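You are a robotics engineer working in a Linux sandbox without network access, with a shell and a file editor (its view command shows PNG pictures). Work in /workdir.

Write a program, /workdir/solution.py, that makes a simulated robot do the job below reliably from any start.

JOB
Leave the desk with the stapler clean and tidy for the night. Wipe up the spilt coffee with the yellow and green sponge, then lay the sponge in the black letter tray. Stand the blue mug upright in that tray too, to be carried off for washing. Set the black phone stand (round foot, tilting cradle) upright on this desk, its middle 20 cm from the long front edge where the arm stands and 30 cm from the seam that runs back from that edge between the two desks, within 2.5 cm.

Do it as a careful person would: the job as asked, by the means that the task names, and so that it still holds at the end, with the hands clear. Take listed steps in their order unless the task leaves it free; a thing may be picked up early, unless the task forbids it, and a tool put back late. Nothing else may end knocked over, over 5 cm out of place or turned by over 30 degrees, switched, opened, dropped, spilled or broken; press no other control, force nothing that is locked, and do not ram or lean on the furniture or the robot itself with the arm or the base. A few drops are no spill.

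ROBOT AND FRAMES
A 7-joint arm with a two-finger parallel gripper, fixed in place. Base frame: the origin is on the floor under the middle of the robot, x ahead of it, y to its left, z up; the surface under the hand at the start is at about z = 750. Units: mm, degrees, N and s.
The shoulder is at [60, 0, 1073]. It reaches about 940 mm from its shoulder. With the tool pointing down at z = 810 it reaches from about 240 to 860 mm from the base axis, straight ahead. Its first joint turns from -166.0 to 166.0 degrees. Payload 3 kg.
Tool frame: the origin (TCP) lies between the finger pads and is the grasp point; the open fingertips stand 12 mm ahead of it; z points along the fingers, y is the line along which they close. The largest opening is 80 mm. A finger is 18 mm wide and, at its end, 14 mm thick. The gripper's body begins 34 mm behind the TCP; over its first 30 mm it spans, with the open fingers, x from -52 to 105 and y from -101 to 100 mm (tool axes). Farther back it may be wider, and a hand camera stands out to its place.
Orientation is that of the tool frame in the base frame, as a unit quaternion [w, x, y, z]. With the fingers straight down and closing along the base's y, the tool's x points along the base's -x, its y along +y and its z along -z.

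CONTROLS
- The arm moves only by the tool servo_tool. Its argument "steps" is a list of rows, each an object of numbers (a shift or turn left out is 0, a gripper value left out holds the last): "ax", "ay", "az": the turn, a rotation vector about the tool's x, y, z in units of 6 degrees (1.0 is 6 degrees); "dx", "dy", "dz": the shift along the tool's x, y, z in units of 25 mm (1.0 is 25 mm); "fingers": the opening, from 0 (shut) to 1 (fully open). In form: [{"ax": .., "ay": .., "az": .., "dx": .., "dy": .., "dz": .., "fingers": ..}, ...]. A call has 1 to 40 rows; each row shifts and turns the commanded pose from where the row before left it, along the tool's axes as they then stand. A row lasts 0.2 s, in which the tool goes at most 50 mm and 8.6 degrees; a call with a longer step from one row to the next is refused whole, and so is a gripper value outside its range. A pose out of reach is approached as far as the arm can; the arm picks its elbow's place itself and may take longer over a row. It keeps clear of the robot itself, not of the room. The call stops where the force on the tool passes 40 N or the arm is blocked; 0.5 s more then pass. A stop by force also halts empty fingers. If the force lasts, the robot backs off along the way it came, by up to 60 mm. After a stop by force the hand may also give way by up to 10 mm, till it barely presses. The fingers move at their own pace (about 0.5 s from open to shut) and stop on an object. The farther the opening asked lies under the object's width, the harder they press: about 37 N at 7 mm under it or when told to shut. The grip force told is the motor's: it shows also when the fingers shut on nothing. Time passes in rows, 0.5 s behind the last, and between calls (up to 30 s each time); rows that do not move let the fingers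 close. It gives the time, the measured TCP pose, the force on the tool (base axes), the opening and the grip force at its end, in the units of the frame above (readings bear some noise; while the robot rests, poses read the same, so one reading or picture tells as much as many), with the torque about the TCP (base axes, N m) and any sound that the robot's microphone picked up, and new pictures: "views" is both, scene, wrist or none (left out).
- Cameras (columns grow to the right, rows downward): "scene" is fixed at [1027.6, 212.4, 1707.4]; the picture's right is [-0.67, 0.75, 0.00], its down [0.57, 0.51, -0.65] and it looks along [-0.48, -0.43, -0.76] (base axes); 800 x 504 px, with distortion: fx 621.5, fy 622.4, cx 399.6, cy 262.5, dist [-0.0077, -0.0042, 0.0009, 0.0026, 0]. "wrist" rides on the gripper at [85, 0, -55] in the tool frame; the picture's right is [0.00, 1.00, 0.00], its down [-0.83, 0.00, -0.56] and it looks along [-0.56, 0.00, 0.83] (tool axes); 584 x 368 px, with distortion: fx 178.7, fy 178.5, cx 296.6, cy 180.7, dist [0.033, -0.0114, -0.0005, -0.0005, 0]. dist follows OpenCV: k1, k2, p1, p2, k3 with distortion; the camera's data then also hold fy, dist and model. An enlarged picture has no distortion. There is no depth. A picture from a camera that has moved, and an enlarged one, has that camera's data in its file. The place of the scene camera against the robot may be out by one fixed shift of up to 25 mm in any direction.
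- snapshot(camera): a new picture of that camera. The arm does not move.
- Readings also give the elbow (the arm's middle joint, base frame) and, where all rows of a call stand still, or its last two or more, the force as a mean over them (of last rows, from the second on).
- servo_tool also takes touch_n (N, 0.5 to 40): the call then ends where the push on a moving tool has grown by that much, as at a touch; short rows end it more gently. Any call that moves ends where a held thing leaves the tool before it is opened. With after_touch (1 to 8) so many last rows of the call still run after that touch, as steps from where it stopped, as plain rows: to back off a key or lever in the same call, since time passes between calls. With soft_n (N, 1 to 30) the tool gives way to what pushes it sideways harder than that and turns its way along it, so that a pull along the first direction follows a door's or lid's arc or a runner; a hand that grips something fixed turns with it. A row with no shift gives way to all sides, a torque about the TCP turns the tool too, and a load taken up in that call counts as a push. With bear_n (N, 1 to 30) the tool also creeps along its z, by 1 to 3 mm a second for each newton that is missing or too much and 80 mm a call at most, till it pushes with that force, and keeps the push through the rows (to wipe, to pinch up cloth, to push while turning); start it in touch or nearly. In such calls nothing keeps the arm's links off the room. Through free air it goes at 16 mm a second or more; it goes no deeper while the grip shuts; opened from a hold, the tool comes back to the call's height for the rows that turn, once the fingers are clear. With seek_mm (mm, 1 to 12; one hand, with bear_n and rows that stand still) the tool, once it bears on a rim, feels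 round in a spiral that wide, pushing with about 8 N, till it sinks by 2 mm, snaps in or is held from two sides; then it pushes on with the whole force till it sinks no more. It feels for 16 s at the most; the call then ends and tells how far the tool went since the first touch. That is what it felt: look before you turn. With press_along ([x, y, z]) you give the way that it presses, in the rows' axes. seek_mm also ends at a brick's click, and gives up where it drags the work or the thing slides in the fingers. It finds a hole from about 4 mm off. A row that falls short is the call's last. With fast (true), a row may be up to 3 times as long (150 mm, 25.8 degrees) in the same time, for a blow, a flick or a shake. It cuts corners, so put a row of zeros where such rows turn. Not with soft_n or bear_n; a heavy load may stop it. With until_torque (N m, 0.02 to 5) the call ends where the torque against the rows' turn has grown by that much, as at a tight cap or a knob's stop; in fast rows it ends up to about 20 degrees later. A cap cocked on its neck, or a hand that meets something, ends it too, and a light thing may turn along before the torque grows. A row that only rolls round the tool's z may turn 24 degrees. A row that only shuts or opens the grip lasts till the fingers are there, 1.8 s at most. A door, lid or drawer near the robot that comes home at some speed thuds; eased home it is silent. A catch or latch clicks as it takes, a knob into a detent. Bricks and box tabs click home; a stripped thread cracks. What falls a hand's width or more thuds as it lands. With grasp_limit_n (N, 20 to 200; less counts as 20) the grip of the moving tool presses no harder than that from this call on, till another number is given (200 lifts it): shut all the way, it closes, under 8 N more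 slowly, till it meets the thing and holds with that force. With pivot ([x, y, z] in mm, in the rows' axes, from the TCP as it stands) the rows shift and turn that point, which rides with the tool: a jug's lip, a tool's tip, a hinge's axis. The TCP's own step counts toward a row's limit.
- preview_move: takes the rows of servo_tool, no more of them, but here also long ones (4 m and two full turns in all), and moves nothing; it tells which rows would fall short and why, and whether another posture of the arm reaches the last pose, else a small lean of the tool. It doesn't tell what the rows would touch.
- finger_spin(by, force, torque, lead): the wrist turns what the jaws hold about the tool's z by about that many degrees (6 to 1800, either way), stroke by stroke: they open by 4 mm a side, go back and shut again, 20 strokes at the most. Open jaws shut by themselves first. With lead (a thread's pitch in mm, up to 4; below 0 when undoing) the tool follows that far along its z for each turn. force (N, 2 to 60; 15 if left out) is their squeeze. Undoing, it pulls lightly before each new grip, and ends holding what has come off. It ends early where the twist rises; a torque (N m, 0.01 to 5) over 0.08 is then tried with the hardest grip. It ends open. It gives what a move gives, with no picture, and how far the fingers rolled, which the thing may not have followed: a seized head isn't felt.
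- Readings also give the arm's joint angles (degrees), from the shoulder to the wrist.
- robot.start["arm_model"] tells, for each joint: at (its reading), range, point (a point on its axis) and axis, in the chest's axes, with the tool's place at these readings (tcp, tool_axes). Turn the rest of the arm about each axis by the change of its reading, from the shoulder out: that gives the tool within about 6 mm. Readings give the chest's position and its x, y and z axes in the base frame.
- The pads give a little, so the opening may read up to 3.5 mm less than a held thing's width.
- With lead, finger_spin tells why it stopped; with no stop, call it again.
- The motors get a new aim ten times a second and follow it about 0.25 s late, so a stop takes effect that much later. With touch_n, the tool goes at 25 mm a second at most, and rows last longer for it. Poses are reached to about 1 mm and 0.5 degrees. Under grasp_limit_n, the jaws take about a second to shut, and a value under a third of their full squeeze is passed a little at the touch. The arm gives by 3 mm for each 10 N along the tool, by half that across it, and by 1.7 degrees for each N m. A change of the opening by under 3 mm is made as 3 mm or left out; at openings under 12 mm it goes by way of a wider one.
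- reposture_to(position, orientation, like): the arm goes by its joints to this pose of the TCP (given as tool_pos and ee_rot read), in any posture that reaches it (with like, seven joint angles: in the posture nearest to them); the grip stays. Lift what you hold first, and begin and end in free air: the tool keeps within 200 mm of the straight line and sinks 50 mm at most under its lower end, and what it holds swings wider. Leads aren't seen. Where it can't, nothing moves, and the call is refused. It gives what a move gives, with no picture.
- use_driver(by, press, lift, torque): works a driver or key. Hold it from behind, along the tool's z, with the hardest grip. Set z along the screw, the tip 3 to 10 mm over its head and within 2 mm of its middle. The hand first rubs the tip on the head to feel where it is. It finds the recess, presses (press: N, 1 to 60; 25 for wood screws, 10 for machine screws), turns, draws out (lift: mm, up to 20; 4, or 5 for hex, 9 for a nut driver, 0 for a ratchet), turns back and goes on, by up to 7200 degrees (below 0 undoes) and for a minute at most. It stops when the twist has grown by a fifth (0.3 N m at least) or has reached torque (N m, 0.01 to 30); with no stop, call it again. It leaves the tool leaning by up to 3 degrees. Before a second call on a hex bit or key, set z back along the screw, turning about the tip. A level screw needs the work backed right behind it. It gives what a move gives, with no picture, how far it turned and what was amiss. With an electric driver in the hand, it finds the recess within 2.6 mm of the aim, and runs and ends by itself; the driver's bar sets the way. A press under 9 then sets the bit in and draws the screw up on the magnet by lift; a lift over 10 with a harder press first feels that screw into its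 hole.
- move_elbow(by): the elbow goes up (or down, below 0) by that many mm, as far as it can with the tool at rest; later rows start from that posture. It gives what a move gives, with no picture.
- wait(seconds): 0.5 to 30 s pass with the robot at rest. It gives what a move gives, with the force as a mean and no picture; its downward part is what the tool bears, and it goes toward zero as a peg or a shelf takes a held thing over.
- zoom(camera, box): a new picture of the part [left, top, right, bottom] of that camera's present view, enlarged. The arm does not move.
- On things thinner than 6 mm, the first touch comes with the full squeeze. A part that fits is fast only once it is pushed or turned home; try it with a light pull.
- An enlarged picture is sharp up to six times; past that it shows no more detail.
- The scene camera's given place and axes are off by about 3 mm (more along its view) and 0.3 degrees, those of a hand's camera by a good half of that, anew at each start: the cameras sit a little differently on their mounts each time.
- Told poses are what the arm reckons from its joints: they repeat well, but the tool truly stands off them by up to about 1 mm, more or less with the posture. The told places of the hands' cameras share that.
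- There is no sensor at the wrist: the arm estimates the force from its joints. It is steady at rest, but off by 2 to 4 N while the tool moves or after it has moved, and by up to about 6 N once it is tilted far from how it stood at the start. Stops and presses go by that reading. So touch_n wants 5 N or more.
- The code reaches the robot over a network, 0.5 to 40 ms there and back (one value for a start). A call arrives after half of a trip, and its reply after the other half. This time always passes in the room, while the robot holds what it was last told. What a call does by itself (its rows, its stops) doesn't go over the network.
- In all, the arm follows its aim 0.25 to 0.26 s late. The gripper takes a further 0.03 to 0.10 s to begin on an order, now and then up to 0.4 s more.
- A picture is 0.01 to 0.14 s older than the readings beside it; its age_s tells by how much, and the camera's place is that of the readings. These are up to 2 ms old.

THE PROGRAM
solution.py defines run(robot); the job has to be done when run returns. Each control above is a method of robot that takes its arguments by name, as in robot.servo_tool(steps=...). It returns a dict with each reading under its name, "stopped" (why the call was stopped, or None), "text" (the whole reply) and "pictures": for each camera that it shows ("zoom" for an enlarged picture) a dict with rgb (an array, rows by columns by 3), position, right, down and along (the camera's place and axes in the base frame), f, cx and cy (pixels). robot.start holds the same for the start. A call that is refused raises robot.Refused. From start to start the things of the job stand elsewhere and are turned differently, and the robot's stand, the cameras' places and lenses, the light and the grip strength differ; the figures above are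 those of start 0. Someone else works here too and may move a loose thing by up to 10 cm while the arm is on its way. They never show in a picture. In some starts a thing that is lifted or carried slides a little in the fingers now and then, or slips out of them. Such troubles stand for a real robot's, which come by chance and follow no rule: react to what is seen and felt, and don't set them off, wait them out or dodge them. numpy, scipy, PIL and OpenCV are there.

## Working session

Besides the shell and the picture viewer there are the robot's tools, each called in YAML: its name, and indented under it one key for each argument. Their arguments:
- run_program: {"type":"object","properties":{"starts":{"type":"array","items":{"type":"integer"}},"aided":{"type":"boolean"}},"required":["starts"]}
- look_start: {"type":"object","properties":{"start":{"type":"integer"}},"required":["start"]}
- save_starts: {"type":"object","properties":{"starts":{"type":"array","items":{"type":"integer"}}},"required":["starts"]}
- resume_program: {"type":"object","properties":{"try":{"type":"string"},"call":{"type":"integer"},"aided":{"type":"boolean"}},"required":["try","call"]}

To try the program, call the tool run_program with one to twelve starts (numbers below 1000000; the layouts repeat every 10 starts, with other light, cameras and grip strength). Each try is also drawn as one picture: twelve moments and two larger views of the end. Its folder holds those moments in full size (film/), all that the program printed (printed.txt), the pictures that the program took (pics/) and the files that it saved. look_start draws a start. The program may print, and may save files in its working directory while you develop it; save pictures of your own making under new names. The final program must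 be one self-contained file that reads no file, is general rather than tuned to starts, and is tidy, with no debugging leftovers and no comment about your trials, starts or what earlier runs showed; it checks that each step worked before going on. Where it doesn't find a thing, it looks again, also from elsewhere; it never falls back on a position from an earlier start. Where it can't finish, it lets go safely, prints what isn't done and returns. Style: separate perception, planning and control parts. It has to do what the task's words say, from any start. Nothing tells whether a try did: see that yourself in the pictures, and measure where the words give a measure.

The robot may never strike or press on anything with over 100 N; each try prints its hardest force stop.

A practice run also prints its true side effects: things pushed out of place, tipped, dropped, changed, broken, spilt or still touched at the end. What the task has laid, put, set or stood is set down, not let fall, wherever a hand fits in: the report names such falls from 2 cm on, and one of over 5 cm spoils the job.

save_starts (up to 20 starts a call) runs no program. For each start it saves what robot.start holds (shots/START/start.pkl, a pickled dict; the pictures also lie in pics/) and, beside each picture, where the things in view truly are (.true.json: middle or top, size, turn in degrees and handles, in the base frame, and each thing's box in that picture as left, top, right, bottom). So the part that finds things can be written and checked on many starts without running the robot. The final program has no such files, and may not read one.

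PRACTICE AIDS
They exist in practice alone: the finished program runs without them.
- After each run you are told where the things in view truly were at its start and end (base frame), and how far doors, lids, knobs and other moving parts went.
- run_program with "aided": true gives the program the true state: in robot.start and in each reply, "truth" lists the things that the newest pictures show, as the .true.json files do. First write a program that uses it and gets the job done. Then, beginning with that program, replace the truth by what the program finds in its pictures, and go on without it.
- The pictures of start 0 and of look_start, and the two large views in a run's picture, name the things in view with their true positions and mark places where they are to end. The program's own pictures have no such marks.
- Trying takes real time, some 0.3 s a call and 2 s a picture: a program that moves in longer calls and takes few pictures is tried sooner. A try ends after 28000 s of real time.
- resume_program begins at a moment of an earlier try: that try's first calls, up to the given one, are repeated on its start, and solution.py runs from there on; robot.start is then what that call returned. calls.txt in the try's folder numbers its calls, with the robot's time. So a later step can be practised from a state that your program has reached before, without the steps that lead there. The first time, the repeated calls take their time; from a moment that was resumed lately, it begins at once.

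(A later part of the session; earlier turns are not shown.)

```bash
cd /workdir/dev; cat src/20_perception.py
```

```text
# ======================================================================================
# Perception
# ======================================================================================

def ramp(value, zero, one):
    return np.clip((value - zero) / (one - zero), 0.0, 1.0).astype(np.float32)


def blur(image, sigma):
    return cv2.GaussianBlur(image, (0, 0), sigma)


def disc(size):
    return cv2.getStructuringElement(cv2.MORPH_ELLIPSE, (size, size))


class View:
    """A picture freed of lens distortion and colour cast, with its camera.

    hidden lists convex parts (base frame) that stand between the camera and the desk. offset
    is how far the camera sits from its given place, along its own axes."""

    def __init__(self, picture, hidden=(), offset=(0.0, 0.0, 0.0)):
        self.axes = np.array([picture[name] for name in ("right", "down", "along")], float).T
        self.position = np.array(picture["position"], float) + self.axes @ offset
        self.focal = np.array([picture["f"], picture.get("fy") or picture["f"]], float)
        self.centre = np.array([picture["cx"], picture["cy"]], float)
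        rgb = np.asarray(picture["rgb"], np.float32)
        self.size = np.array(rgb.shape[1::-1])
        self.valid = np.ones(rgb.shape[:2], np.float32)
        if picture.get("dist") is not None:
            lens = np.vstack([np.column_stack([np.diag(self.focal), self.centre]), UP])
            rgb, self.valid = (cv2.undistort(image, lens, np.array(picture["dist"], float))
                               for image in (rgb, self.valid))
        self.valid = cv2.erode(((self.valid > 0.99) & (self.silhouette(hidden) == 0)).astype(np.float32), disc(9))
        self.grey = rgb.mean(2)
        seen = self.grey[self.valid > 0] if self.valid.any() else self.grey
        self.black, self.white = np.percentile(seen, (0.3, 80.0))
        neutral = (self.grey > 0.6 * self.white) & (rgb.max(2) < 250.0)
        cast = np.median(rgb[neutral] / self.grey[neutral][:, None], 0) if neutral.any() else 1.0
        self.colour = blur(rgb, 0.8) / cast
        self._evidence = {}

    def project(self, points):
        local = (points - self.position) @ self.axes
        return local[..., :2] / np.maximum(local[..., 2:], 1e-3) * self.focal + self.centre

    def on_level(self, pixels, z):
        """Where the rays of these pixels meet the level z."""
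        plane = (np.asarray(pixels, float) - self.centre) / self.focal
        rays = plane @ self.axes[:, :2].T + self.axes[:, 2]
        return self.position + rays * (z - self.position[2]) / np.minimum(rays[..., 2:], -1e-3)

    def sample(self, image, grid):
        """The image's values at a two-dimensional array of points; zero outside it."""
        pixels = np.clip(self.project(grid), -9.0, 9999.0).astype(np.float32)
        return cv2.remap(image, pixels, None, cv2.INTER_LINEAR)

    def outline(self, corners, near=8.0):
        """Pixels round a convex part, cut off where it passes behind the camera."""
        depth = (corners - self.position) @ self.axes[:, 2] - near
        ahead = depth > 0
        if not ahead.all():
            share = depth[ahead, None] / (depth[ahead, None] - depth[~ahead])
            cuts = corners[ahead, None] + (corners[~ahead] - corners[ahead, None]) * share[..., None]
            corners = np.vstack([corners[ahead], cuts.reshape(-1, 3)])
        return self.project(corners)

    def silhouette(self, parts, holes=(), corner=(0, 0), size=None, scale=1.0):
        """Mask of the parts less the holes, in a scaled window of the picture."""
        mask = np.zeros((self.size if size is None else size)[::-1], np.uint8)
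        for value, group in ((1, parts), (0, holes)):
            for corners in group:
                pixels = (self.outline(corners) - corner + 0.5) * scale - 0.5
                if len(pixels):
                    cv2.fillConvexPoly(mask, cv2.convexHull(np.round(pixels * 16).astype(np.int32)), value, shift=4)
        return mask

    def without(self, points=(), parts=(), radius=4.0):
        """This view less what the convex parts cover, and balls round the points."""
        view = copy.copy(self)
        view.valid, view._evidence = self.valid * (1 - cv2.dilate(self.silhouette(parts), disc(9))), {}
        points = np.reshape(points, (-1, 3))
        depths = (points - self.position) @ self.axes[:, 2]
        pixels, sizes = self.project(points), radius * self.focal[0] / np.maximum(depths, radius)
        shown = (depths > 0.0) & (np.abs(pixels - self.size / 2) < self.size / 2 + sizes[:, None]).all(1)
        for (x, y), size in zip(pixels[shown], sizes[shown]):
            cv2.circle(view.valid, (int(x), int(y)), int(size) + 1, 0.0, -1)
        return view

    def nearer(self, points, than):
        """Which of the points are nearer to the camera than another point."""
        return np.linalg.norm(points - self.position, axis=1) < np.linalg.norm(than - self.position)

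    def lightness(self):
        """Brightness from 0 for black to 1 for the desk's white."""
        return (blur(self.grey, 0.7) - self.black) / max(self.white - self.black, 1.0)

    def evidence(self, tint):
        """How surely each pixel has this tint, from 0 to 1."""
        if tint not in self._evidence:
            self._evidence[tint] = TINTS[tint](self) * self.valid
        return self._evidence[tint]

    def excess(self, more, less):
        """Logarithm of the ratio of two colour channels, damped where it is too dark to tell."""
        floor = 0.1 * self.white
        return np.log((self.colour[..., "rgb".index(more)] + floor) / (self.colour[..., "rgb".index(less)] + floor))


def blue(view):
    return ramp(view.excess("b", "r"), 0.18, 0.38) * ramp(view.excess("g", "r"), -0.02, 0.06)


def green_or_yellow(view):
    green = ramp(view.excess("g", "r"), 0.12, 0.28) * ramp(view.excess("g", "b"), 0.04, 0.16)
    yellow = ramp(view.excess("g", "b"), 0.14, 0.30) * ramp(view.excess("r", "g"), 0.26, 0.18)
    return np.maximum(green, yellow)


def brown(view):
    return ramp(view.excess("r", "b"), 0.2, 0.45) * ramp(view.excess("r", "g"), 0.12, 0.24)


def black(view):
    coloured = np.maximum.reduce([tint(view) for tint in (blue, green_or_yellow, brown)])
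    return ramp(view.lightness(), 0.48, 0.22) * (1.0 - coloured)


TINTS = {"blue": blue, "green or yellow": green_or_yellow, "brown": brown, "black": black}


def camera_offset(views, tool, opening):
    """How far the hand's camera sits from where the views place it, measured on the finger pads,
    which alone are black in all of them; None if they do not stand out. tool is the last view's."""
    view = views[-1]
    dark = ramp(np.maximum.reduce([each.lightness() for each in views]), 0.55, 0.35)
    pixels = np.dstack(np.meshgrid(*map(np.arange, view.size))).astype(float)
    rows, sides = [], []
    for side in (-1, 1):
        pad = apply(tool, (PAD_MIDDLE + (0.0, opening / 2, 0.0))[None] * (1, side, 1))[0]
        middle = view.project(pad)
        for _ in range(4):
            weight = dark * (np.linalg.norm(pixels - middle, axis=-1) < 0.145 * view.focal[0])
            if not 0.026 < weight.sum() / view.focal.prod() < 0.046:
                return None
            middle = np.tensordot(weight, pixels) / weight.sum()
        on_ray = np.column_stack([np.eye(2), (view.centre - middle) / view.focal])
        rows.append(on_ray)
        sides.append(on_ray @ ((pad - view.position) @ view.axes))
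    return np.linalg.lstsq(np.vstack(rows), np.concatenate(sides), rcond=None)[0]


# ---- The desk --------------------------------------------------------------------------

class Desk:
    """The desk's frame has its origin where the seam meets the front edge. u runs from
    that edge toward the partition, v from the seam along the edge."""

    def __init__(self, corner, inward, along, depth):
        self.corner, self.inward, self.along, self.depth = corner, inward, along, depth
        self.yaw = heading(inward)

    def point(self, u, v, z=DESK_Z):
        u, v, z = (np.asarray(value, float)[..., None] for value in (u, v, z))
        return self.corner + u * self.inward + v * self.along + (z - DESK_Z) * UP

    def uv(self, points):
        return (points - self.corner) @ self.inward, (points - self.corner) @ self.along

    def holds(self, points, margin=0.0):
        u, v = self.uv(points)
        return (u > margin) & (u < self.depth - margin) & (v > margin) & (v < DESK_LENGTH - margin)


def level_grid(centre, half, step, z=DESK_Z):
    span = np.arange(-half, half + 1e-6, step)
    x, y = np.meshgrid(centre[0] + span, centre[1] + span, indexing="ij")
    return np.stack([x, y, np.full_like(x, z)], -1)


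def thin_lines(view):
    """How surely each pixel lies on a thin dark line across a light surface."""
    grey = blur(view.grey, 0.6)
    filled = cv2.morphologyEx(grey, cv2.MORPH_CLOSE, disc(7 if view.focal[0] < 400 else 11))
    return ramp((filled - grey) / (filled + 1.0), 0.04, 0.14) * (filled > 0.5 * view.white) * view.valid


def blend(views, images, grid):
    """Mean of the images at the grid's points, over the views that see each point."""
    seen = sum(view.sample(view.valid, grid) for view in views)
    return sum(view.sample(image, grid) for view, image in zip(views, images)) / np.maximum(seen, 1.0)


def line_votes(points, weights, angle, reach=1300):
    """Weight of the points on each line at right angles to a heading, in 2 mm bins."""
    bins = np.round((points @ direction(angle) + reach) / 2.0).astype(int)
    votes = np.bincount(np.clip(bins, 0, reach), weights, reach + 1)
    return np.convolve(votes, (0.5, 1.0, 0.5), "same"), np.arange(reach + 1) * 2.0 - reach


def find_desk(views, inside):
    """The desk's frame, from the seams and the front edge; inside is a point on the desk."""
    grid = level_grid((0.0, 0.0), 1200.0, 2.0)
    lines = [thin_lines(view) for view in views]
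    weight = blend(views, lines, grid)
    points, weights = grid[weight > 0.1], weight[weight > 0.1]
    if len(points) < 200:
        return None

    def crossing(angle):
        """The rear seam lies beyond the things; the side seam is square to it."""
        ahead, offsets = line_votes(points, weights, angle)
        ahead *= offsets > inside @ direction(angle)
        aside, _ = line_votes(points, weights, angle + 90.0)
        aside *= np.abs(offsets) < 550.0
        return ahead.max() * aside.max(), angle, offsets[ahead.argmax()], offsets[aside.argmax()]

    rough = max(crossing(angle) for angle in heading(inside) + np.arange(-85.0, 85.0, 0.5))
    strength, yaw, rear, side = max(crossing(rough[1] + step) for step in np.arange(-0.6, 0.61, 0.1))
    if strength < 60.0 ** 2:
        return None
    inward, left = direction(yaw), direction(yaw + 90.0)

    us = np.arange(rear - 900.0, rear - 300.0, 1.0)
    strip = (us[:, None, None] * inward + (side + np.arange(-900.0, 900.0, 3.0))[:, None] * left + DESK_Z * UP)
    on_seam = blend(views, lines, strip[:, 298:303]).max(1) > 0.15
    seam_start = np.argmax(np.cumsum((on_seam - 0.4)[::-1])[::-1])
    steps = []
    for view in views:
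        layer = blur(np.log(view.sample(view.grey, strip) + 0.15 * view.white), 1.5)
        seen = cv2.erode(view.sample(view.valid, strip), disc(9)) > 0.99
        steps.append(ramp(np.abs(np.gradient(layer, axis=0)), 0.003, 0.05) * seen)
    edge = np.mean(steps, 0).sum(1) * (np.abs(us - us[seam_start]) < 25.0)
    if edge.max() < 10.0:
        return None
    front = np.average(us, weights=np.maximum(edge - 0.7 * edge.max(), 0.0) * (np.abs(us - us[edge.argmax()]) < 8.0))
    along = left * np.sign(inside @ left - side)
    return Desk(front * inward + side * left + DESK_Z * UP, inward, along, rear - front)


def measure_depth(views, desk):
    """The rear seam's distance from the front edge, from close views."""
    us = desk.depth + np.arange(-14.0, 14.1, 0.5)
    strip = desk.point(*np.meshgrid(us, np.arange(0.0, DESK_LENGTH, 2.0), indexing="ij"))
    votes = blend(views, [thin_lines(view) for view in views], strip).sum(1)
    return np.average(us, weights=np.maximum(votes - 0.7 * votes.max(), 0.0)) if votes.max() > 30.0 else desk.depth


# ---- The things ------------------------------------------------------------------------

# match: how well the silhouette and the tint agree, from 0 to 1. seen: the share of the
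# silhouette that the views show. gain: by how much the match beats that of the first guess.
Sighting = namedtuple("Sighting", "pose match seen gain")


class Window:
    """The part of a view round a thing, for comparing its silhouette with the picture."""

    def __init__(self, view, kind, centre, slack):
        self.view, self.kind = view, kind
        half, half_height = kind.radius + slack, kind.height / 2 + 20.0
        pixels = view.outline(centre + block((-half, half), (-half, half), (-half_height, half_height)))
        pixels = np.clip(pixels, 0, view.size) if len(pixels) else np.zeros((1, 2))
        self.corner, end = pixels.min(0).astype(int), pixels.max(0).astype(int)
        self.empty = (end - self.corner).min() < 8
        if self.empty:
            return
        pixels_across = 2 * kind.radius * view.focal[0] / np.linalg.norm(centre - view.position)
        self.scale = min(150.0 / pixels_across, 3.0, 500.0 / (end - self.corner).max())
        method = cv2.INTER_AREA if self.scale < 1.0 else cv2.INTER_LINEAR
        self.evidence, self.valid = (
            cv2.resize(image[self.corner[1]:end[1], self.corner[0]:end[0]], None, None, self.scale, self.scale, method)
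            for image in (view.evidence(kind.tint), view.valid))
        self.weight = min(1.0, 1.0 / self.scale)

    def compare(self, pose):
        """Weighted areas: tint within the silhouette, tint just outside it, the seen part of
        the silhouette, and all of it."""
        from_above = (self.view.position - place(pose)) @ pose[:3, 2] > self.kind.height
        mask = self.view.silhouette([apply(pose, part) for part in self.kind.parts],
                                    [apply(pose, hole) for hole in self.kind.holes if from_above],
                                    self.corner, self.evidence.shape[::-1], self.scale)
        x, y, w, h = cv2.boundingRect(mask)
        area = np.s_[max(y - 6, 0):y + h + 6, max(x - 6, 0):x + w + 6]
        mask, evidence = mask[area], self.evidence[area]
        within = float((evidence * mask).sum())
        around = float((evidence * cv2.dilate(mask, np.ones((11, 11), np.uint8))).sum()) - within
        return self.weight * np.array([within, around, (self.valid[area] * mask).sum(), mask.sum()])


def climb(score, start, steps, rounds=5):
    """Pattern search for the values with the highest score."""
    best, steps = np.array(start, float), np.array(steps, float)
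    top = score(best)
    moves = np.vstack([np.eye(len(best)), -np.eye(len(best))])
    for _ in range(rounds):
        for _ in range(12):
            before = top
            for move in moves:
                value = score(best + move * steps)
                if value > top:
                    top, best = value, best + move * steps
            if top == before:
                break
        steps /= 2.0
    return top, best


def fit(kind, views, make_pose, groups, steps, slack):
    """The pose, among those that make_pose gives, whose silhouettes match the views best.
    The search sets out from the two best guesses of each group."""
    centre = np.mean([kind.middle(make_pose(*group[0])) for group in groups], 0)
    windows = [window for window in (Window(view, kind, centre, slack) for view in views) if not window.empty]
    if not windows:
        return Sighting(make_pose(*groups[0][0]), 0.0, 0.0, 0.0)

    def areas(values):
        pose = make_pose(*values)
        return sum(window.compare(pose) for window in windows)

    def score(values):
        within, around, seen, whole = areas(values)
        return within / (seen + around + 0.1 * (whole - seen) + 1.0)

    rough = [climb(score, guess, steps, 2) for group in groups for guess in sorted(group, key=score)[-2:]]
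    fine = [climb(score, values, np.array(steps) / 2.0) for _, values in sorted(rough, key=lambda found: found[0])[-3:]]
    top, best = max(fine, key=lambda found: found[0])
    within, around, seen, whole = areas(best)
    return Sighting(make_pose(*best), within / max(seen + around, 1.0), seen / max(whole, 1.0), top - score(groups[0][0]))


def fit_resting(kind, views, spots, rest):
    """The thing near one of the spots and turned any way; rest is its pose at the origin."""
    def make_pose(x, y, yaw):
        return standing(x, y, 0.0, yaw) @ rest

    spots = np.atleast_2d(spots)[:, :2]
    yaws = np.arange(0.0, kind.turns, 20.0)
    steps = (4.0 + kind.radius / 15.0, 4.0 + kind.radius / 15.0, 10.0)
    first = fit(kind, views, make_pose, [[(x, y, yaw) for yaw in yaws] for x, y in spots], steps,
                50.0 + np.abs(spots - spots.mean(0)).max())
    x, y, _ = place(first.pose @ inverse(rest))
    return fit(kind, views, make_pose, [[(x, y, yaw)] for yaw in yaws], steps, 40.0)


def fit_leaning(kind, views, pose, level):
    """The thing near this pose, leaning any way with its lowest point on the level."""
    def make_pose(dx, dy, yaw, pitch, roll):
        about_middle = turn("z", yaw) @ turn("y", pitch) @ turn("x", roll) @ shift(*-middle)
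        return kind.resting(moved(about_middle @ pose, middle + (dx, dy, 0.0)), level)

    middle = kind.middle(pose)
    guesses = [(0.0, 0.0, 0.0, pitch, roll) for pitch, roll in ((0, 0), (20, 0), (-20, 0), (0, 20), (0, -20))]
    return fit(kind, views, make_pose, [[guess] for guess in guesses], (4.0, 4.0, 8.0, 8.0, 8.0), 40.0)


def fit_fallen(kind, views, spots, level, solids):
    """The thing near one of the spots: standing, toppled, or leaning on one of the solids."""
    rests = [np.eye(4)] + [kind.tipped(*topple) for topple in kind.topples]
    rough = [fit_resting(kind, views, spots, moved(rest, level * UP)).pose for rest in rests]
    likely = max((fit_near(kind, views, pose) for pose in rough), key=lambda sighting: sighting.match)
    views = [unobstructed(view, kind, likely.pose, solids) for view in views]
    resting = max((fit_near(kind, views, pose) for pose in rough), key=lambda sighting: sighting.match)
    leaning = max((fit_leaning(kind, views, pose, level) for pose in rough), key=lambda sighting: sighting.match)
    return leaning if leaning.match > resting.match + 0.03 else resting


def fit_near(kind, views, pose):
    """The thing on the same level as this pose, and only a little shifted or turned."""
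    x, y, _ = place(pose)
    return fit(kind, views, lambda dx, dy, yaw: standing(x + dx, y + dy, 0.0, yaw) @ shift(-x, -y, 0.0) @ pose,
               [[(0.0, 0.0, 0.0)]], (4.0, 4.0, 6.0), 40.0)


def has_moved(kind, view, pose, leeway):
    """Whether the view shows that the thing has left this pose. A leeway over 1 asks for plainer signs."""
    sighting = fit_near(kind, [view], pose)
    elsewhere = distance(sighting.pose, pose) > leeway * max(9.0, kind.radius / 8.0) and sighting.gain > 0.09
    return sighting.seen > 0.3 and (sighting.match < 0.5 / leeway or elsewhere)


def fit_held(kind, view, tool, hold):
    """The thing between the fingers, where it can slide along the pads and turn between them."""
    return fit(kind, [view], lambda x, z, angle: tool @ shift(x, 0.0, z) @ turn("y", angle) @ hold,
               [[(0.0, 0.0, 0.0)]], (2.0, 2.0, 3.0), 40.0)


def unobstructed(view, kind, pose, solids):
    """The view less the solids that hide the thing or, beside it, could pass for a black thing."""
    before = view.nearer(solids, kind.middle(pose))
    view = view.without(solids[before])
    if kind.tint == "black":
        outline = view.silhouette([apply(pose, part) for part in kind.parts])
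        view.valid = np.where(outline, view.valid, view.without(solids[~before]).valid)
    return view


def patches(views, tint, z, smallest):
    """Middles of the patches of a tint on the level z, with their areas; largest first."""
    grid = level_grid((0.0, 0.0), 1200.0, 4.0, z)
    found = []
    for view in views:
        mask = (view.sample(view.evidence(tint), grid) > 0.5).astype(np.uint8)
        count, labels = cv2.connectedComponents(cv2.morphologyEx(mask, cv2.MORPH_CLOSE, disc(5)))
        found += [(16.0 * (labels == label).sum(), grid[labels == label].mean(0)) for label in range(1, count)]
    return [point for area, point in sorted(found, key=lambda patch: -patch[0]) if area > smallest]


def black_spots(views, area, radius, apart, z):
    """Middles of the discs of this radius that are black in the views, blackest first.
    area tells which points of the level z are to be searched."""
    step = max(2.0, radius / 20.0)
    grid = level_grid(np.mean([view.position for view in views], 0), 1000.0, step, z)
    dark = blend(views, [view.evidence("black") for view in views], grid) * area(grid)
    kernel = disc(int(2 * radius / step) | 1).astype(np.float32)
    cover = cv2.filter2D(dark.astype(np.float32), -1, kernel / kernel.sum())
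    spots = []
    while cover.max() > 0.4 and len(spots) < 16:
        spots.append(grid[np.unravel_index(cover.argmax(), cover.shape)])
        cover[np.linalg.norm(grid - spots[-1], axis=-1) < apart] = 0.0
    return spots


def find_spill(views, desk):
    """Points that cover the largest brown patch on the desk, or None."""
    grid = level_grid(desk.point(desk.depth / 2, DESK_LENGTH / 2), 660.0, 2.0)
    stain = blend(views, [view.evidence("brown") for view in views], grid) * desk.holds(grid)
    count, labels, stats, _ = cv2.connectedComponentsWithStats(
        cv2.morphologyEx((stain > 0.3).astype(np.uint8), cv2.MORPH_CLOSE, disc(15)))
    if count < 2 or stats[1:, cv2.CC_STAT_AREA].max() * 4.0 < 500.0:
        return None
    return grid[labels == 1 + stats[1:, cv2.CC_STAT_AREA].argmax()]


def coffee_left(view, spill):
    """How much browner than the desk round it the worst part of the spill's place still is,
    and which share of that place the view shows."""
    grid = level_grid(spill.mean(0), 100.0, 2.0)
    away = cKDTree(spill).query(grid)[0]
    bare = view.valid * (1.0 - np.maximum.reduce([view.evidence(tint) for tint in ("blue", "green or yellow", "black")]))
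    seen = view.sample(cv2.erode(bare, disc(5)), grid) > 0.7
    on, beside = seen & (away < 6.0), seen & (away > 12.0) & (away < 40.0)
    if not on.any() or not beside.any():
        return 0.0, 0.0
    brownness = view.sample(view.excess("r", "b"), grid)
    brownness = blur((brownness - np.median(brownness[beside])) * seen, 2.0)
    return float(brownness[on].max()), on.sum() / (away < 6.0).sum()


def raised_points(views, centre, half=170.0):
    """Points on whatever rises from the desk round centre, by matching the views level by level."""
    details = []
    for view in views:
        level = np.log(view.grey + 0.1 * view.white) * view.valid
        fine, coarse = (blur(level, sigma) / np.maximum(blur(view.valid, sigma), 1e-3) for sigma in (2.0, 6.0))
        details.append(np.tanh((fine - coarse) / 0.03) * view.valid)
    heights = np.arange(-4.0, 100.0, 2.0)
    agreement = []
    for height in heights:
        grid = level_grid(centre, half, 1.5, DESK_Z + height)
        layers = np.array([view.sample(detail, grid) for view, detail in zip(views, details)])
        agreement.append(blur(layers.mean(0) ** 2, 3.5) / (blur((layers ** 2).mean(0), 3.5) + 0.018))
    grid[..., 2] = DESK_Z + heights[np.argmax(agreement, 0)]
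    sure = (np.max(agreement, 0) > 0.72) & (grid[..., 2] > DESK_Z + 8.0)
    return grid[cv2.morphologyEx(sure.astype(np.uint8), cv2.MORPH_OPEN, disc(3)) > 0]
```

```bash
cd /workdir/dev; cat src/30_planning.py
```

```text
# ======================================================================================
# Planning
# ======================================================================================

LEAST_CLEARANCE = 4.0
AMPLE_CLEARANCE = 20.0
TRAVEL_CLEARANCE = 22.0
HIGHEST_RISE = 300.0
LONGEST_STRETCH = 714.0

# tool: the hand's pose in the thing's frame. hold: the thing's pose in the tool frame, once
# gripped. closed: the opening to ask for. width: what the opening should then read.
Grip = namedtuple("Grip", "tool hold opening closed width cost")
Load = namedtuple("Load", "kind hold")


def azimuth(tool):
    return heading(place(tool) - SHOULDER)


def twist(tool):
    """The hand's yaw against the arm's direction, unwrapped as the last joint's range allows."""
    return wrap(heading(tool[..., :3, 1]) - 90.0 - azimuth(tool), -135.0)


def wrist_state(tool):
    """The arm's stretch and the wrist's bend and roll at these poses, with the forearm unturned."""
    x, y, z = np.moveaxis(apply(inverse(tool), SHOULDER[None])[..., 0, :], -1, 0)
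    along, across = -z - WRIST_TO_TCP, np.hypot(x, y) - WRIST_OFFSET
    stretch = np.hypot(along, across)
    corner = np.arccos(np.clip((stretch ** 2 + FOREARM ** 2 - UPPER_ARM ** 2) / (2 * stretch * FOREARM), -1.0, 1.0))
    bend = np.degrees(np.arctan2(across, along) - corner) - FOREARM_CRANK
    return stretch, bend, twist(tool) + wrap(np.degrees(np.arctan2(y, x)) - twist(tool))


def reach_margin(tool):
    """How far poses lie inside the arm's stretch and its wrist's ranges, roughly in mm."""
    stretch, bend, roll = wrist_state(tool)
    sideways = np.abs((tool[..., :3, 2] * direction(azimuth(tool) + 90.0)).sum(-1))
    return np.minimum.reduce([LONGEST_STRETCH - stretch, stretch - 240.0, bend + 25.0,
                              2.0 * (roll + 105.0), 2.0 * (195.0 - roll), 200.0 * (0.7 - sideways)])


def desk_margin(tool, opening):
    """How well the hand keeps off the desk, as a clearance. The fingertips may come closer."""
    return np.minimum(lowest(tool, HAND_CORNERS) - DESK_Z, 3.0 * (lowest(tool, np.vstack(fingers(opening))) - DESK_Z))


class Chain:
    """The arm's joints, from the robot's own model of them."""

    def __init__(self, model):
        self.zero, self.points, self.limits = (np.array(model[name], float) for name in ("at", "point", "range"))
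        self.axes = model["axis"] / np.linalg.norm(model["axis"], axis=1, keepdims=True)
        self.tool = shift(*model["tcp"])
        self.tool[:3, :3] = np.transpose(model["tool_axes"])

    def forward(self, joints):
        """The tool's pose, its Jacobian (lengths in forearms) and the elbow's height over the shoulder."""
        frame, points, axes = np.eye(4), [], []
        for point, axis, angle in zip(self.points, self.axes, joints - self.zero):
            points.append(apply(frame, point[None])[0])
            axes.append(frame[:3, :3] @ axis)
            spin = np.eye(4)
            spin[:3, :3] = Rotation.from_rotvec(axis * angle, degrees=True).as_matrix()
            frame = frame @ shift(*point) @ spin @ shift(*-point)
        tool = frame @ self.tool
        return tool, np.hstack([np.cross(axes, place(tool) - points) / FOREARM, axes]).T, points[3][2] - points[1][2]

    def slack(self, joints):
        """How far the joints are from the ends of their ranges, at least."""
        return min((joints - self.limits[:, 0]).min(), (self.limits[:, 1] - joints).min())

    def straightening(self, joints, enough=15.0):
        """Postures, close to each other, that keep the tool in place and turn the forearm back
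        to its middle, as far as the joints' ranges allow and the elbow stays up."""
        aim, jacobian, elbow = self.forward(joints)
        postures, least_slack = [], min(self.slack(joints), 6.0)
        while abs(joints[4]) > enough and len(postures) < 60:
            free = np.linalg.svd(jacobian)[2][-1]
            joints = joints - 4.0 * free * np.sign(free[4] * joints[4])
            tool, jacobian, height = self.forward(joints)
            error = np.r_[(place(aim) - place(tool)) / FOREARM, Rotation.from_matrix(aim[:3, :3] @ tool[:3, :3].T).as_rotvec()]
            joints = joints + np.degrees(np.linalg.lstsq(jacobian, error, rcond=None)[0])
            if self.slack(joints) < least_slack or height < elbow - 80.0:
                break
            postures.append(joints)
        return postures[::-1][::6][::-1]


@functools.lru_cache(maxsize=None)
def finger_points(opening):
    return surface_points(fingers(opening), 6.0)


def body_points(opening, load=None):
    """Points over the hand and what it holds, in the tool frame."""
    held = [apply(load.hold, load.kind.points)] if load else []
    return np.vstack([HAND_POINTS, finger_points(round(opening))] + held)


class Room:
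    """The desk and what is on it: the poses of the job's things, points on the spill and on
    all other things, and the middles of those that look like the phone stand."""

    def __init__(self, desk):
        self.desk = desk
        self.things = {}
        self.spill = self.clutter = self.lookalikes = np.empty((0, 3))

    def map_clutter(self, points, centre):
        """Renews the clutter round centre from the raised points that belong to no thing of the
        job, filled in down to the desk."""
        points = points[self.desk.holds(points, 10.0) & (cKDTree(self.others(None)).query(points)[0] > 11.0)]
        kept = self.clutter[np.linalg.norm((self.clutter - centre)[:, :2], axis=1) > 100.0]
        points = np.vstack([kept] + [points - depth * UP for depth in np.arange(0.0, 100.0, 6.0)])
        points = points[points[:, 2] > DESK_Z]
        self.clutter = points[np.unique(np.round(points / 3.0), axis=0, return_index=True)[1]]

    def in_tray(self, points):
        return TRAY in self.things and bool((tray_gap(self.things[TRAY], np.atleast_2d(points)) > -3.0).all())

    def level_under(self, point):
        return DESK_Z + TRAY_FLOOR * self.in_tray(point)

    def others(self, kind):
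        """Points on all things of the job but this one."""
        return np.vstack([np.empty((0, 3))]
                         + [apply(pose, other.points) for other, pose in self.things.items() if other is not kind])

    def parts_of_others(self, kind):
        return [apply(pose, part) for other, pose in self.things.items() if other is not kind for part in other.parts]

    def solids(self, without):
        return np.vstack([self.clutter, self.others(without)])

    def gauge(self, body, without=None):
        """A function that gives the clearance of a body (tool frame) at a stack of tool poses."""
        solid = self.solids(without)
        tree, top = cKDTree(solid), solid[:, 2].max(initial=DESK_Z)

        def clearance(tools):
            points = apply(tools, body)
            u, z = self.desk.uv(points)[0], points[..., 2]
            partition = np.maximum(self.desk.depth - PARTITION_BEFORE_SEAM - u, z - DESK_Z - PARTITION_HEIGHT)
            chairs = np.maximum(u + CHAIRS_FROM_EDGE, z - CHAIRS_TOP)
            gaps = np.minimum(np.minimum(partition, chairs), 2.0 * AMPLE_CLEARANCE)
            low = z < top + 1.5 * AMPLE_CLEARANCE
            gaps[low] = np.minimum(gaps[low], tree.query(points[low], distance_upper_bound=1.5 * AMPLE_CLEARANCE)[0])
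            return gaps.min(-1)

        return clearance


def comfort(clearance, reach):
    """Worth of a pose by its margins; minus infinity where one of them is too small."""
    worth = 2.0 * np.minimum(clearance, AMPLE_CLEARANCE) + 0.5 * np.minimum(reach, 30.0)
    return np.where((clearance >= LEAST_CLEARANCE) & (reach >= 0.0), worth, -np.inf)


# ---- Paths -----------------------------------------------------------------------------

def between(start, end, step=15.0):
    """Tool poses along a straight line, bent outward where it would come close to the robot."""
    swing = wrap(azimuth(end) - azimuth(start))
    yaw_change = swing + twist(end) - twist(start)
    tilt_change = tilt_of(end) - tilt_of(start)
    length = max(np.linalg.norm(place(end) - place(start)), 3.5 * np.hypot(yaw_change, tilt_change))
    share = np.linspace(0.0, 1.0, int(length / step) + 2)
    points = place(start) + share[:, None] * (place(end) - place(start))
    radius = np.linalg.norm((points - SHOULDER)[:, :2], axis=1)
    least = min(radius[0], radius[-1], 380.0)
    points[:, :2] = SHOULDER[:2] + (points - SHOULDER)[:, :2] * np.maximum(least / radius, 1.0)[:, None]
    return tool_pose(points, azimuth(start) + twist(start) + share * yaw_change, tilt_of(start) + share * tilt_change)


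def through(poses, step=15.0):
    return np.concatenate([poses[0][None]] + [between(a, b, step)[1:] for a, b in zip(poses, poses[1:])])


def cheapest_path(points, weights):
    """Cells of the cheapest way over a grid, from the middle of its first row to that of its last."""
    cells = np.indices(weights.shape).reshape(2, -1).T
    points, costs = points.reshape(-1, 3), weights.ravel()
    a, b = cKDTree(cells).query_pairs(1.5, output_type="ndarray").T
    lengths = (np.linalg.norm(points[a] - points[b], axis=1) + 1.0) * (costs[a] + costs[b])
    first = weights.shape[1] // 2
    _, before = dijkstra(csr_matrix((lengths, (a, b)), (len(cells),) * 2), False, first, True)
    path = [len(cells) - 1 - first]
    while path[-1] != first:
        path.append(before[path[-1]])
    return tuple(cells[path[::-1]].T)


def plan_route(room, start, end, opening, load):
    """Poses from start to end that clear everything on the way, or None. The empty hand rises
    over what is in its way. A load is kept low, and taken round it where that is not too far."""
    body, ends = body_points(opening, load), np.array([start, end])
    clearance = room.gauge(body)
    at_ends = np.maximum(clearance(ends), 0.5) - 0.5

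    def backed_off(tool):
        points = apply(tool, body)
        depth = room.desk.uv(points[points[:, 2] < DESK_Z + PARTITION_HEIGHT + 10.0])[0].max(initial=0.0)
        return moved(tool, -max(depth + 45.0 - room.desk.depth, 0.0) * room.desk.inward)

    def is_blocked(tools):
        from_ends = np.linalg.norm(place(tools)[:, None] - place(ends), axis=-1)
        return clearance(tools) < np.minimum((at_ends + 0.3 * from_ends).min(1), TRAVEL_CLEARANCE)

    line, asides = through([start, backed_off(start), backed_off(end), end]), np.zeros((1, 1))
    if load:
        line = moved(line, (lowest(ends, body).min() - lowest(line, body))[:, None] * UP)
        asides = np.arange(-135.0, 136.0, 15.0)[:, None]
    grid = shift(*(asides * direction(heading(place(end) - place(start)) + 90.0)).T) @ line[:, None]
    rises, blocked = np.zeros(grid.shape[:2]), np.ones(grid.shape[:2], bool)
    while blocked.any():
        blocked[blocked] = is_blocked(moved(grid[blocked], rises[blocked, None] * UP))
        rises[blocked] += 10.0
        blocked &= rises <= HIGHEST_RISE
    unsafe = (reach_margin(moved(grid, rises[..., None] * UP)) < -3.0) | ~room.desk.holds(place(grid), 50.0)
    path = cheapest_path(place(grid), 1.0 + rises / 8.0 + np.abs(asides.T) / 1000.0 + 30.0 * unsafe)
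    poses, rise = grid[path], rises[path]
    if rise.max() > HIGHEST_RISE:
        return None
    rise[[0, -1]] = np.maximum(rise[[0, -1]], place(ends)[:, 2] - place(poses[[0, -1]])[:, 2])
    steps_apart = np.abs(np.arange(len(rise))[:, None] - np.arange(len(rise)))
    rise = (rise - 20.0 * np.maximum(steps_apart - 1, 0)).max(1)
    return np.concatenate([start[None], moved(poses, rise[:, None] * UP), end[None]])


def plan_viewpoint(room, target, height, body, side=0.0, back=0.0, aim=10.0, about=0.0):
    """A tool pose from which the hand's camera looks at the target from this height, as nearly
    from above as can be but for the offsets side and back; aim turns the camera past it, and
    about turns the hand round."""
    facing = heading(target - SHOULDER)
    further, swing, lift = combinations(np.arange(-150.0, 420.0, 15.0), (0.0, -25.0, 25.0), (0.0, 12.0))
    camera = target + height * UP - (back + further)[:, None] * direction(facing) + side * direction(facing + 90.0)
    ahead = ((target - camera) * direction(facing + about + swing)).sum(1)
    tilt = np.clip(np.degrees(np.arctan2(ahead, height)) - CAMERA_SLANT + aim, -20.0, 15.0) + lift
    tools = tool_pose(camera, facing + about + swing, tilt) @ shift(*-CAMERA_AT)
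    clearance = room.gauge(body)
    return next((tool for tool in tools[np.argsort(np.abs(further) + np.abs(swing) + 3.0 * lift)]
                 if reach_margin(tool) > 8.0 and clearance(tool) > TRAVEL_CLEARANCE), None)


# ---- Grasps ----------------------------------------------------------------------------

def sponge_grips():
    """Across its width, squeezed only as far as it needs, or else across its thickness."""
    for yaw, tilt in itertools.product((0.0, 180.0), (0.0, -8.0, 8.0, -16.0, 16.0, -24.0, 24.0)):
        tool = tool_pose((0.0, 0.0, 22.0 + 0.1 * abs(tilt)), yaw, tilt)
        for own_turn, width in (((0.0, 0.0), 28.0), ((90.0, 90.0), 16.0), ((90.0, -90.0), 16.0)):
            turned = inverse(SPONGE.tipped(*own_turn)) @ tool
            yield Grip(turned, inverse(turned), FULL_OPENING, width - 3.0, width, 0.4 * abs(tilt))


def mug_grips():
    """By the wall, one finger inside and away from the handle. If it lies, across its body."""
    for angle, side, tilt in itertools.product(np.arange(60.0, 301.0, 15.0), (-90.0, 90.0),
                                               (0.0, -10.0, 10.0, -18.0, 18.0, -25.0, 25.0, 32.0)):
        height = MUG_HEIGHT - 22.0 + 0.25 * abs(tilt)
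        tool = tool_pose((MUG_RADIUS - 2.0) * direction(angle) + height * UP, angle + side, tilt)
        yield Grip(tool, inverse(tool), 36.0, 0.0, 6.0, 0.3 * abs(tilt) + 3.0 * abs(np.sin(np.radians(angle))))
    for (under, _), yaw, tilt in itertools.product(MUG.topples, (0.0, 180.0), np.arange(-56.0, 57.0, 8.0)):
        lying = MUG.tipped(under, 90.0)
        tool = inverse(lying) @ tool_pose((MUG_HEIGHT / 2 - 14.0, 0.0, MUG_RADIUS + 9.0), yaw, tilt)
        yield Grip(tool, inverse(tool), FULL_OPENING, 0.0, 2 * MUG_RADIUS - 1.0, 30.0)


def stand_grips():
    """By the cradle's plate. Fingers that close askew of its faces turn it square to them;
    fingers that close nearly along it take it by its edges. If it lies, from the side that is up."""
    for yaw, tilt, z, short in itertools.product(np.arange(0.0, 360.0, 4.0), (0, 12, 18, 22, 26, 30, 35, 40, 45, 50),
                                                 (53.0, 57.0, 61.0), (0.0, 6.0)):
        skew = abs(wrap(2.0 * yaw) / 2.0)
        cost = 0.1 * tilt + 0.8 * (z - 53.0) + 0.4 * short
        tool = tool_pose(np.array([0.0, STAND_PLATE_Y, z]) - short * direction(yaw), yaw, tilt)
        if skew <= 56.0:
            square = 180.0 * round(yaw / 180.0)
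            held = tool_pose(np.array([0.0, STAND_PLATE_Y, z]) - short * direction(square), square, tilt)
            yield Grip(tool, inverse(held), 36.0 + 12.0 * (skew // 16.0), 0.0, 9.0, cost + 0.18 * skew)
        elif skew >= 68.0:
            tool = moved(tool, (0.0, 3.0, 0.0))
            yield Grip(tool, inverse(tool), 74.0, 0.0, 51.0, cost + 5.0 + 0.4 * (90.0 - skew) + 0.6 * short)
    for yaw, tilt in itertools.product((0.0, 180.0), np.r_[-140:-49:6, 50:141:6]):
        tool = tool_pose((0.0, STAND_PLATE_Y, 53.0), yaw, tilt)
        yield Grip(tool, inverse(tool), 36.0, 0.0, 9.0, 20.0)
        for y in (-1.0, 2.0, 11.0, 14.0):
            tool = tool_pose((0.0, y, 46.0), yaw + 90.0, tilt)
            yield Grip(tool, inverse(tool), 74.0, 0.0, 50.0, 20.0 + abs(y - 11.0))


@functools.lru_cache(maxsize=None)
def grips_of(kind):
    return list({SPONGE: sponge_grips, MUG: mug_grips, STAND: stand_grips}[kind]())


def hover_over(kind, pose, tool):
    """The tool raised till its fingertips are well above the thing."""
    top = apply(pose, kind.corners)[:, 2].max()
    return moved(tool, (top + 45.0 - place(tool)[..., 2:]) * UP)


def rank_grips(room, kind, failed):
    """(worth, grip) for the grips that the hand has room and reach for, best first. Grips like
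    those that have failed count for less."""
    pose, grips = room.things[kind], grips_of(kind)
    exact = pose @ np.array([grip.tool for grip in grips])
    tools, askew = levelled(exact), np.degrees(np.arcsin(np.abs(exact[:, 2, 1]).clip(0.0, 1.0)))
    reach = np.minimum(reach_margin(tools), reach_margin(hover_over(kind, pose, tools)))
    usable = (reach >= 0.0) & (askew < 20.0) & (np.abs(tilt_of(tools)) < 60.0)
    gauges = {opening: room.gauge(body_points(opening), kind) for opening in {grip.opening for grip in grips}}
    ranked = []
    for index in np.flatnonzero(usable):
        grip, tool = grips[index], tools[index]
        worth = comfort(min(gauges[grip.opening](tool), desk_margin(tool, grip.opening)), reach[index])
        repeats = sum(angle_between(grip.tool, other.tool) < 10.0 for other in failed)
        ranked.append((worth - grip.cost - 0.5 * askew[index] - 12.0 * repeats, grip))
    own = cKDTree(kind.points)
    for worth, grip in sorted(ranked, key=lambda entry: -entry[0]):
        if worth > -np.inf and own.query(apply(grip.tool, HAND_POINTS))[0].min() > LEAST_CLEARANCE:
            yield worth, grip


def plan_lift(room, load, opening, tool, height):
    """Tool poses that lift the load, edging it away from whatever stands close beside it."""
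    asides = np.vstack([np.zeros(3), 9.0 * direction(np.arange(0.0, 360.0, 20.0))])
    offsets = asides[:, None] + np.array([2.0, 14.0, height])[:, None] * UP
    lifts = shift(*np.moveaxis(offsets, -1, 0)) @ tool
    hand_gap, load_gap = (room.gauge(body, load.kind)(lifts).min(-1)
                          for body in (body_points(opening), apply(load.hold, load.kind.points)))
    worth = np.minimum(hand_gap, 15.0) + np.minimum(load_gap, 12.0) - 0.2 * np.linalg.norm(asides, axis=1)
    return lifts[np.argmax(np.where(reach_margin(lifts).min(-1) > -3.0, worth, -np.inf))][[0, -1]]


# ---- Places ----------------------------------------------------------------------------

# Poses for a thing to be set down in, and what speaks against each.
Places = namedtuple("Places", "poses cost")


def tray_gap(tray, points):
    """Distance of points inside the tray from its nearest wall."""
    local = np.abs(apply(inverse(tray), points))
    return np.minimum(TRAY_HALF_X - local[..., 0], TRAY_HALF_Y - local[..., 1]) - TRAY_WALL


def tray_places(room, kind):
    """On the tray's floor. The sponge leaves the mug a place within reach."""
    tray = room.things[TRAY]
    x, y, yaw = combinations(np.arange(-72.0, 73.0, 12.0), np.arange(-120.0, 121.0, 15.0), np.arange(0.0, 360.0, 15.0))
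    poses = tray @ standing(x, y, TRAY_FLOOR, yaw)
    outline = apply(poses, kind.corners[ConvexHull(kind.corners[:, :2]).vertices])
    gap = tray_gap(tray, outline).min(-1)
    cost = 0.5 * np.maximum(25.0 - gap, 0.0)
    if kind is SPONGE:
        free = place(poses[(yaw == 0.0) & (tray_gap(tray, place(poses)) > MUG_RADIUS + 18.0)])
        beyond = np.abs(apply(inverse(poses), free)[..., :2]) - (SPONGE_LENGTH / 2, SPONGE_WIDTH / 2)
        left_over = np.linalg.norm(np.maximum(beyond, 0.0), axis=-1) > MUG_RADIUS + 25.0
        nearest = np.where(left_over, np.linalg.norm((free - SHOULDER)[:, :2], axis=1), 2000.0).min(1)
        cost += 0.4 * np.maximum(nearest - 800.0, 0.0)
    usable = (gap > 12.0) & room.desk.holds(place(poses), 50.0)
    return Places(poses[usable], cost[usable])


def final_places(room, kind):
    """Where a thing belongs. The phone stand may face any way."""
    if kind is not STAND:
        return tray_places(room, kind)
    yaws = np.arange(0.0, 360.0, 10.0)
    return Places(standing(*room.desk.point(GOAL_FROM_EDGE, GOAL_FROM_SEAM), yaws), np.zeros(len(yaws)))


def spare_places(room, kind, rests):
    """On the open, dry desk, in any of these attitudes. The more upright, the better; what lies
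    should point at the robot or away from it, which is how the hand can best raise it."""
    spots = room.desk.point(*combinations(np.arange(80.0, 421.0, 40.0), np.arange(80.0, DESK_LENGTH - 79.0, 40.0)))
    goal = room.desk.point(GOAL_FROM_EDGE, GOAL_FROM_SEAM)
    for taken, margin in ((room.solids(kind), 125.0), (room.spill, 60.0), (goal[None], 120.0 * (kind is not STAND))):
        spots = spots[cKDTree(taken).query(spots)[0] >= margin]
    frames = standing(*spots.T[..., None], np.arange(0.0, 360.0, 20.0)).reshape(-1, 1, 4, 4)
    poses = (frames @ kind.centred(np.array(rests))).reshape(-1, 4, 4)
    across = np.abs((poses[:, :3, 2] * direction(azimuth(poses) + 90.0)).sum(1))
    off_middle = np.abs(np.linalg.norm((place(poses) - SHOULDER)[:, :2], axis=1) - 520.0)
    return Places(poses, 0.6 * np.minimum(lean_of(poses), 30.0) + 40.0 * across + 0.06 * off_middle)


def stopovers(room, kind, pose):
    """Choices of places for a thing that cannot go where it belongs in one move: upright, or
    leaning so little that it settles upright; else just as it is now."""
    leans = [kind.tipped(side, angle) for side in range(0, 360, 90) for angle in (12.0, 24.0) if kind is STAND]
    yield spare_places(room, kind, [np.eye(4)] + leans)
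    if lean_of(pose) > 30.0:
        yield spare_places(room, kind, [pose])


def plan_release(room, load, opening, places, start, count=40):
    """The worth and the tool pose of the best of the places for setting the load down, or None."""
    exact = places.poses @ inverse(load.hold)
    tools = levelled(exact)
    reach = np.minimum(reach_margin(tools), reach_margin(moved(tools, 90.0 * UP)))
    margin = np.where(np.abs(exact[:, 2, 1]) < 0.3, desk_margin(tools, opening), 0.0)
    cost = (places.cost + 100.0 * np.abs(exact[:, 2, 1])
            + 0.03 * np.abs(twist(tools) - twist(start)) + 0.02 * distance(tools, start))
    hope = comfort(margin, reach) - cost
    order = np.argsort(-hope)[:min(np.isfinite(hope).sum(), 12 * count)]
    clearance = room.gauge(body_points(opening, load), load.kind)
    ranked = []
    for batch in (order[i:i + count] for i in range(0, len(order), count)):
        gaps = clearance(tools[batch])
        ranked += zip(comfort(np.minimum(gaps, margin[batch]), reach[batch]) - cost[batch], tools[batch])
        if gaps.max() > 12.0:
            break
    for worth, tool in sorted(ranked, key=lambda entry: -entry[0])[:count]:
        if worth > -np.inf and reach_margin(between(moved(start, 60.0 * UP), moved(tool, 60.0 * UP), 40.0)).min() > -5.0:
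            return worth, tool
    return None


def plan_transfer(room, kind, failed):
    """The best grip for taking a thing where it belongs, or else to a stopover; with those places
    and whether they are the final ones. None if there is no such grip."""
    pose = room.things[kind]
    grips = list(itertools.islice(rank_grips(room, kind, failed), 150))
    for stage, places in enumerate(itertools.chain([final_places(room, kind)], stopovers(room, kind, pose))):
        plans = []
        for worth, grip in grips:
            if len(plans) >= 16 or (len(plans) >= 5 and max(total for total, _ in plans) > worth + 45.0):
                break
            start = levelled(pose @ grip.tool)
            release = plan_release(room, Load(kind, grip.hold), grip.opening, places, start)
            if release:
                plans.append((worth + release[0] - 0.02 * abs(twist(start) - 45.0), grip))
        if plans:
            return max(plans, key=lambda plan: plan[0])[1], places, stage == 0
    return None


# ---- Wiping ----------------------------------------------------------------------------

def plan_wipe(room, load, opening):
    """Tool poses at the turns of one round of strokes over the spill, or None."""
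    clearance = room.gauge(body_points(opening, load), SPONGE)
    plans = []
    for yaw, overrun in zip(*combinations(np.arange(0.0, 360.0, 15.0), (25.0, 10.0, -10.0))):
        frame = standing(*room.spill.mean(0), yaw)
        local = apply(inverse(frame), room.spill)
        low, high = local.min(0), local.max(0)
        inset = min(16.0, (high[1] - low[1]) / 2)
        lanes = np.linspace(low[1] + inset, high[1] - inset, int((high[1] - low[1] - 2 * inset) / 22.0) + 2)
        ends = (low[0] - overrun, high[0] + overrun, low[0] - overrun)
        x, y = np.array([(end, lane) for lane in lanes for end in ends]).T
        tools = frame @ shift(x, y, 0.0) @ inverse(load.hold)
        reach = reach_margin(tools).min()
        if reach >= 0.0 and room.desk.holds(place(tools), 20.0).all():
            worth = comfort(clearance(through(tools, 30.0)).min(), reach)
            plans.append((worth + 0.3 * overrun - 0.02 * abs(twist(tools[0]) - 45.0) - len(lanes), tools))
    worth, tools = max(plans, key=lambda plan: plan[0], default=(-np.inf, None))
    return tools if worth > -np.inf else None
```

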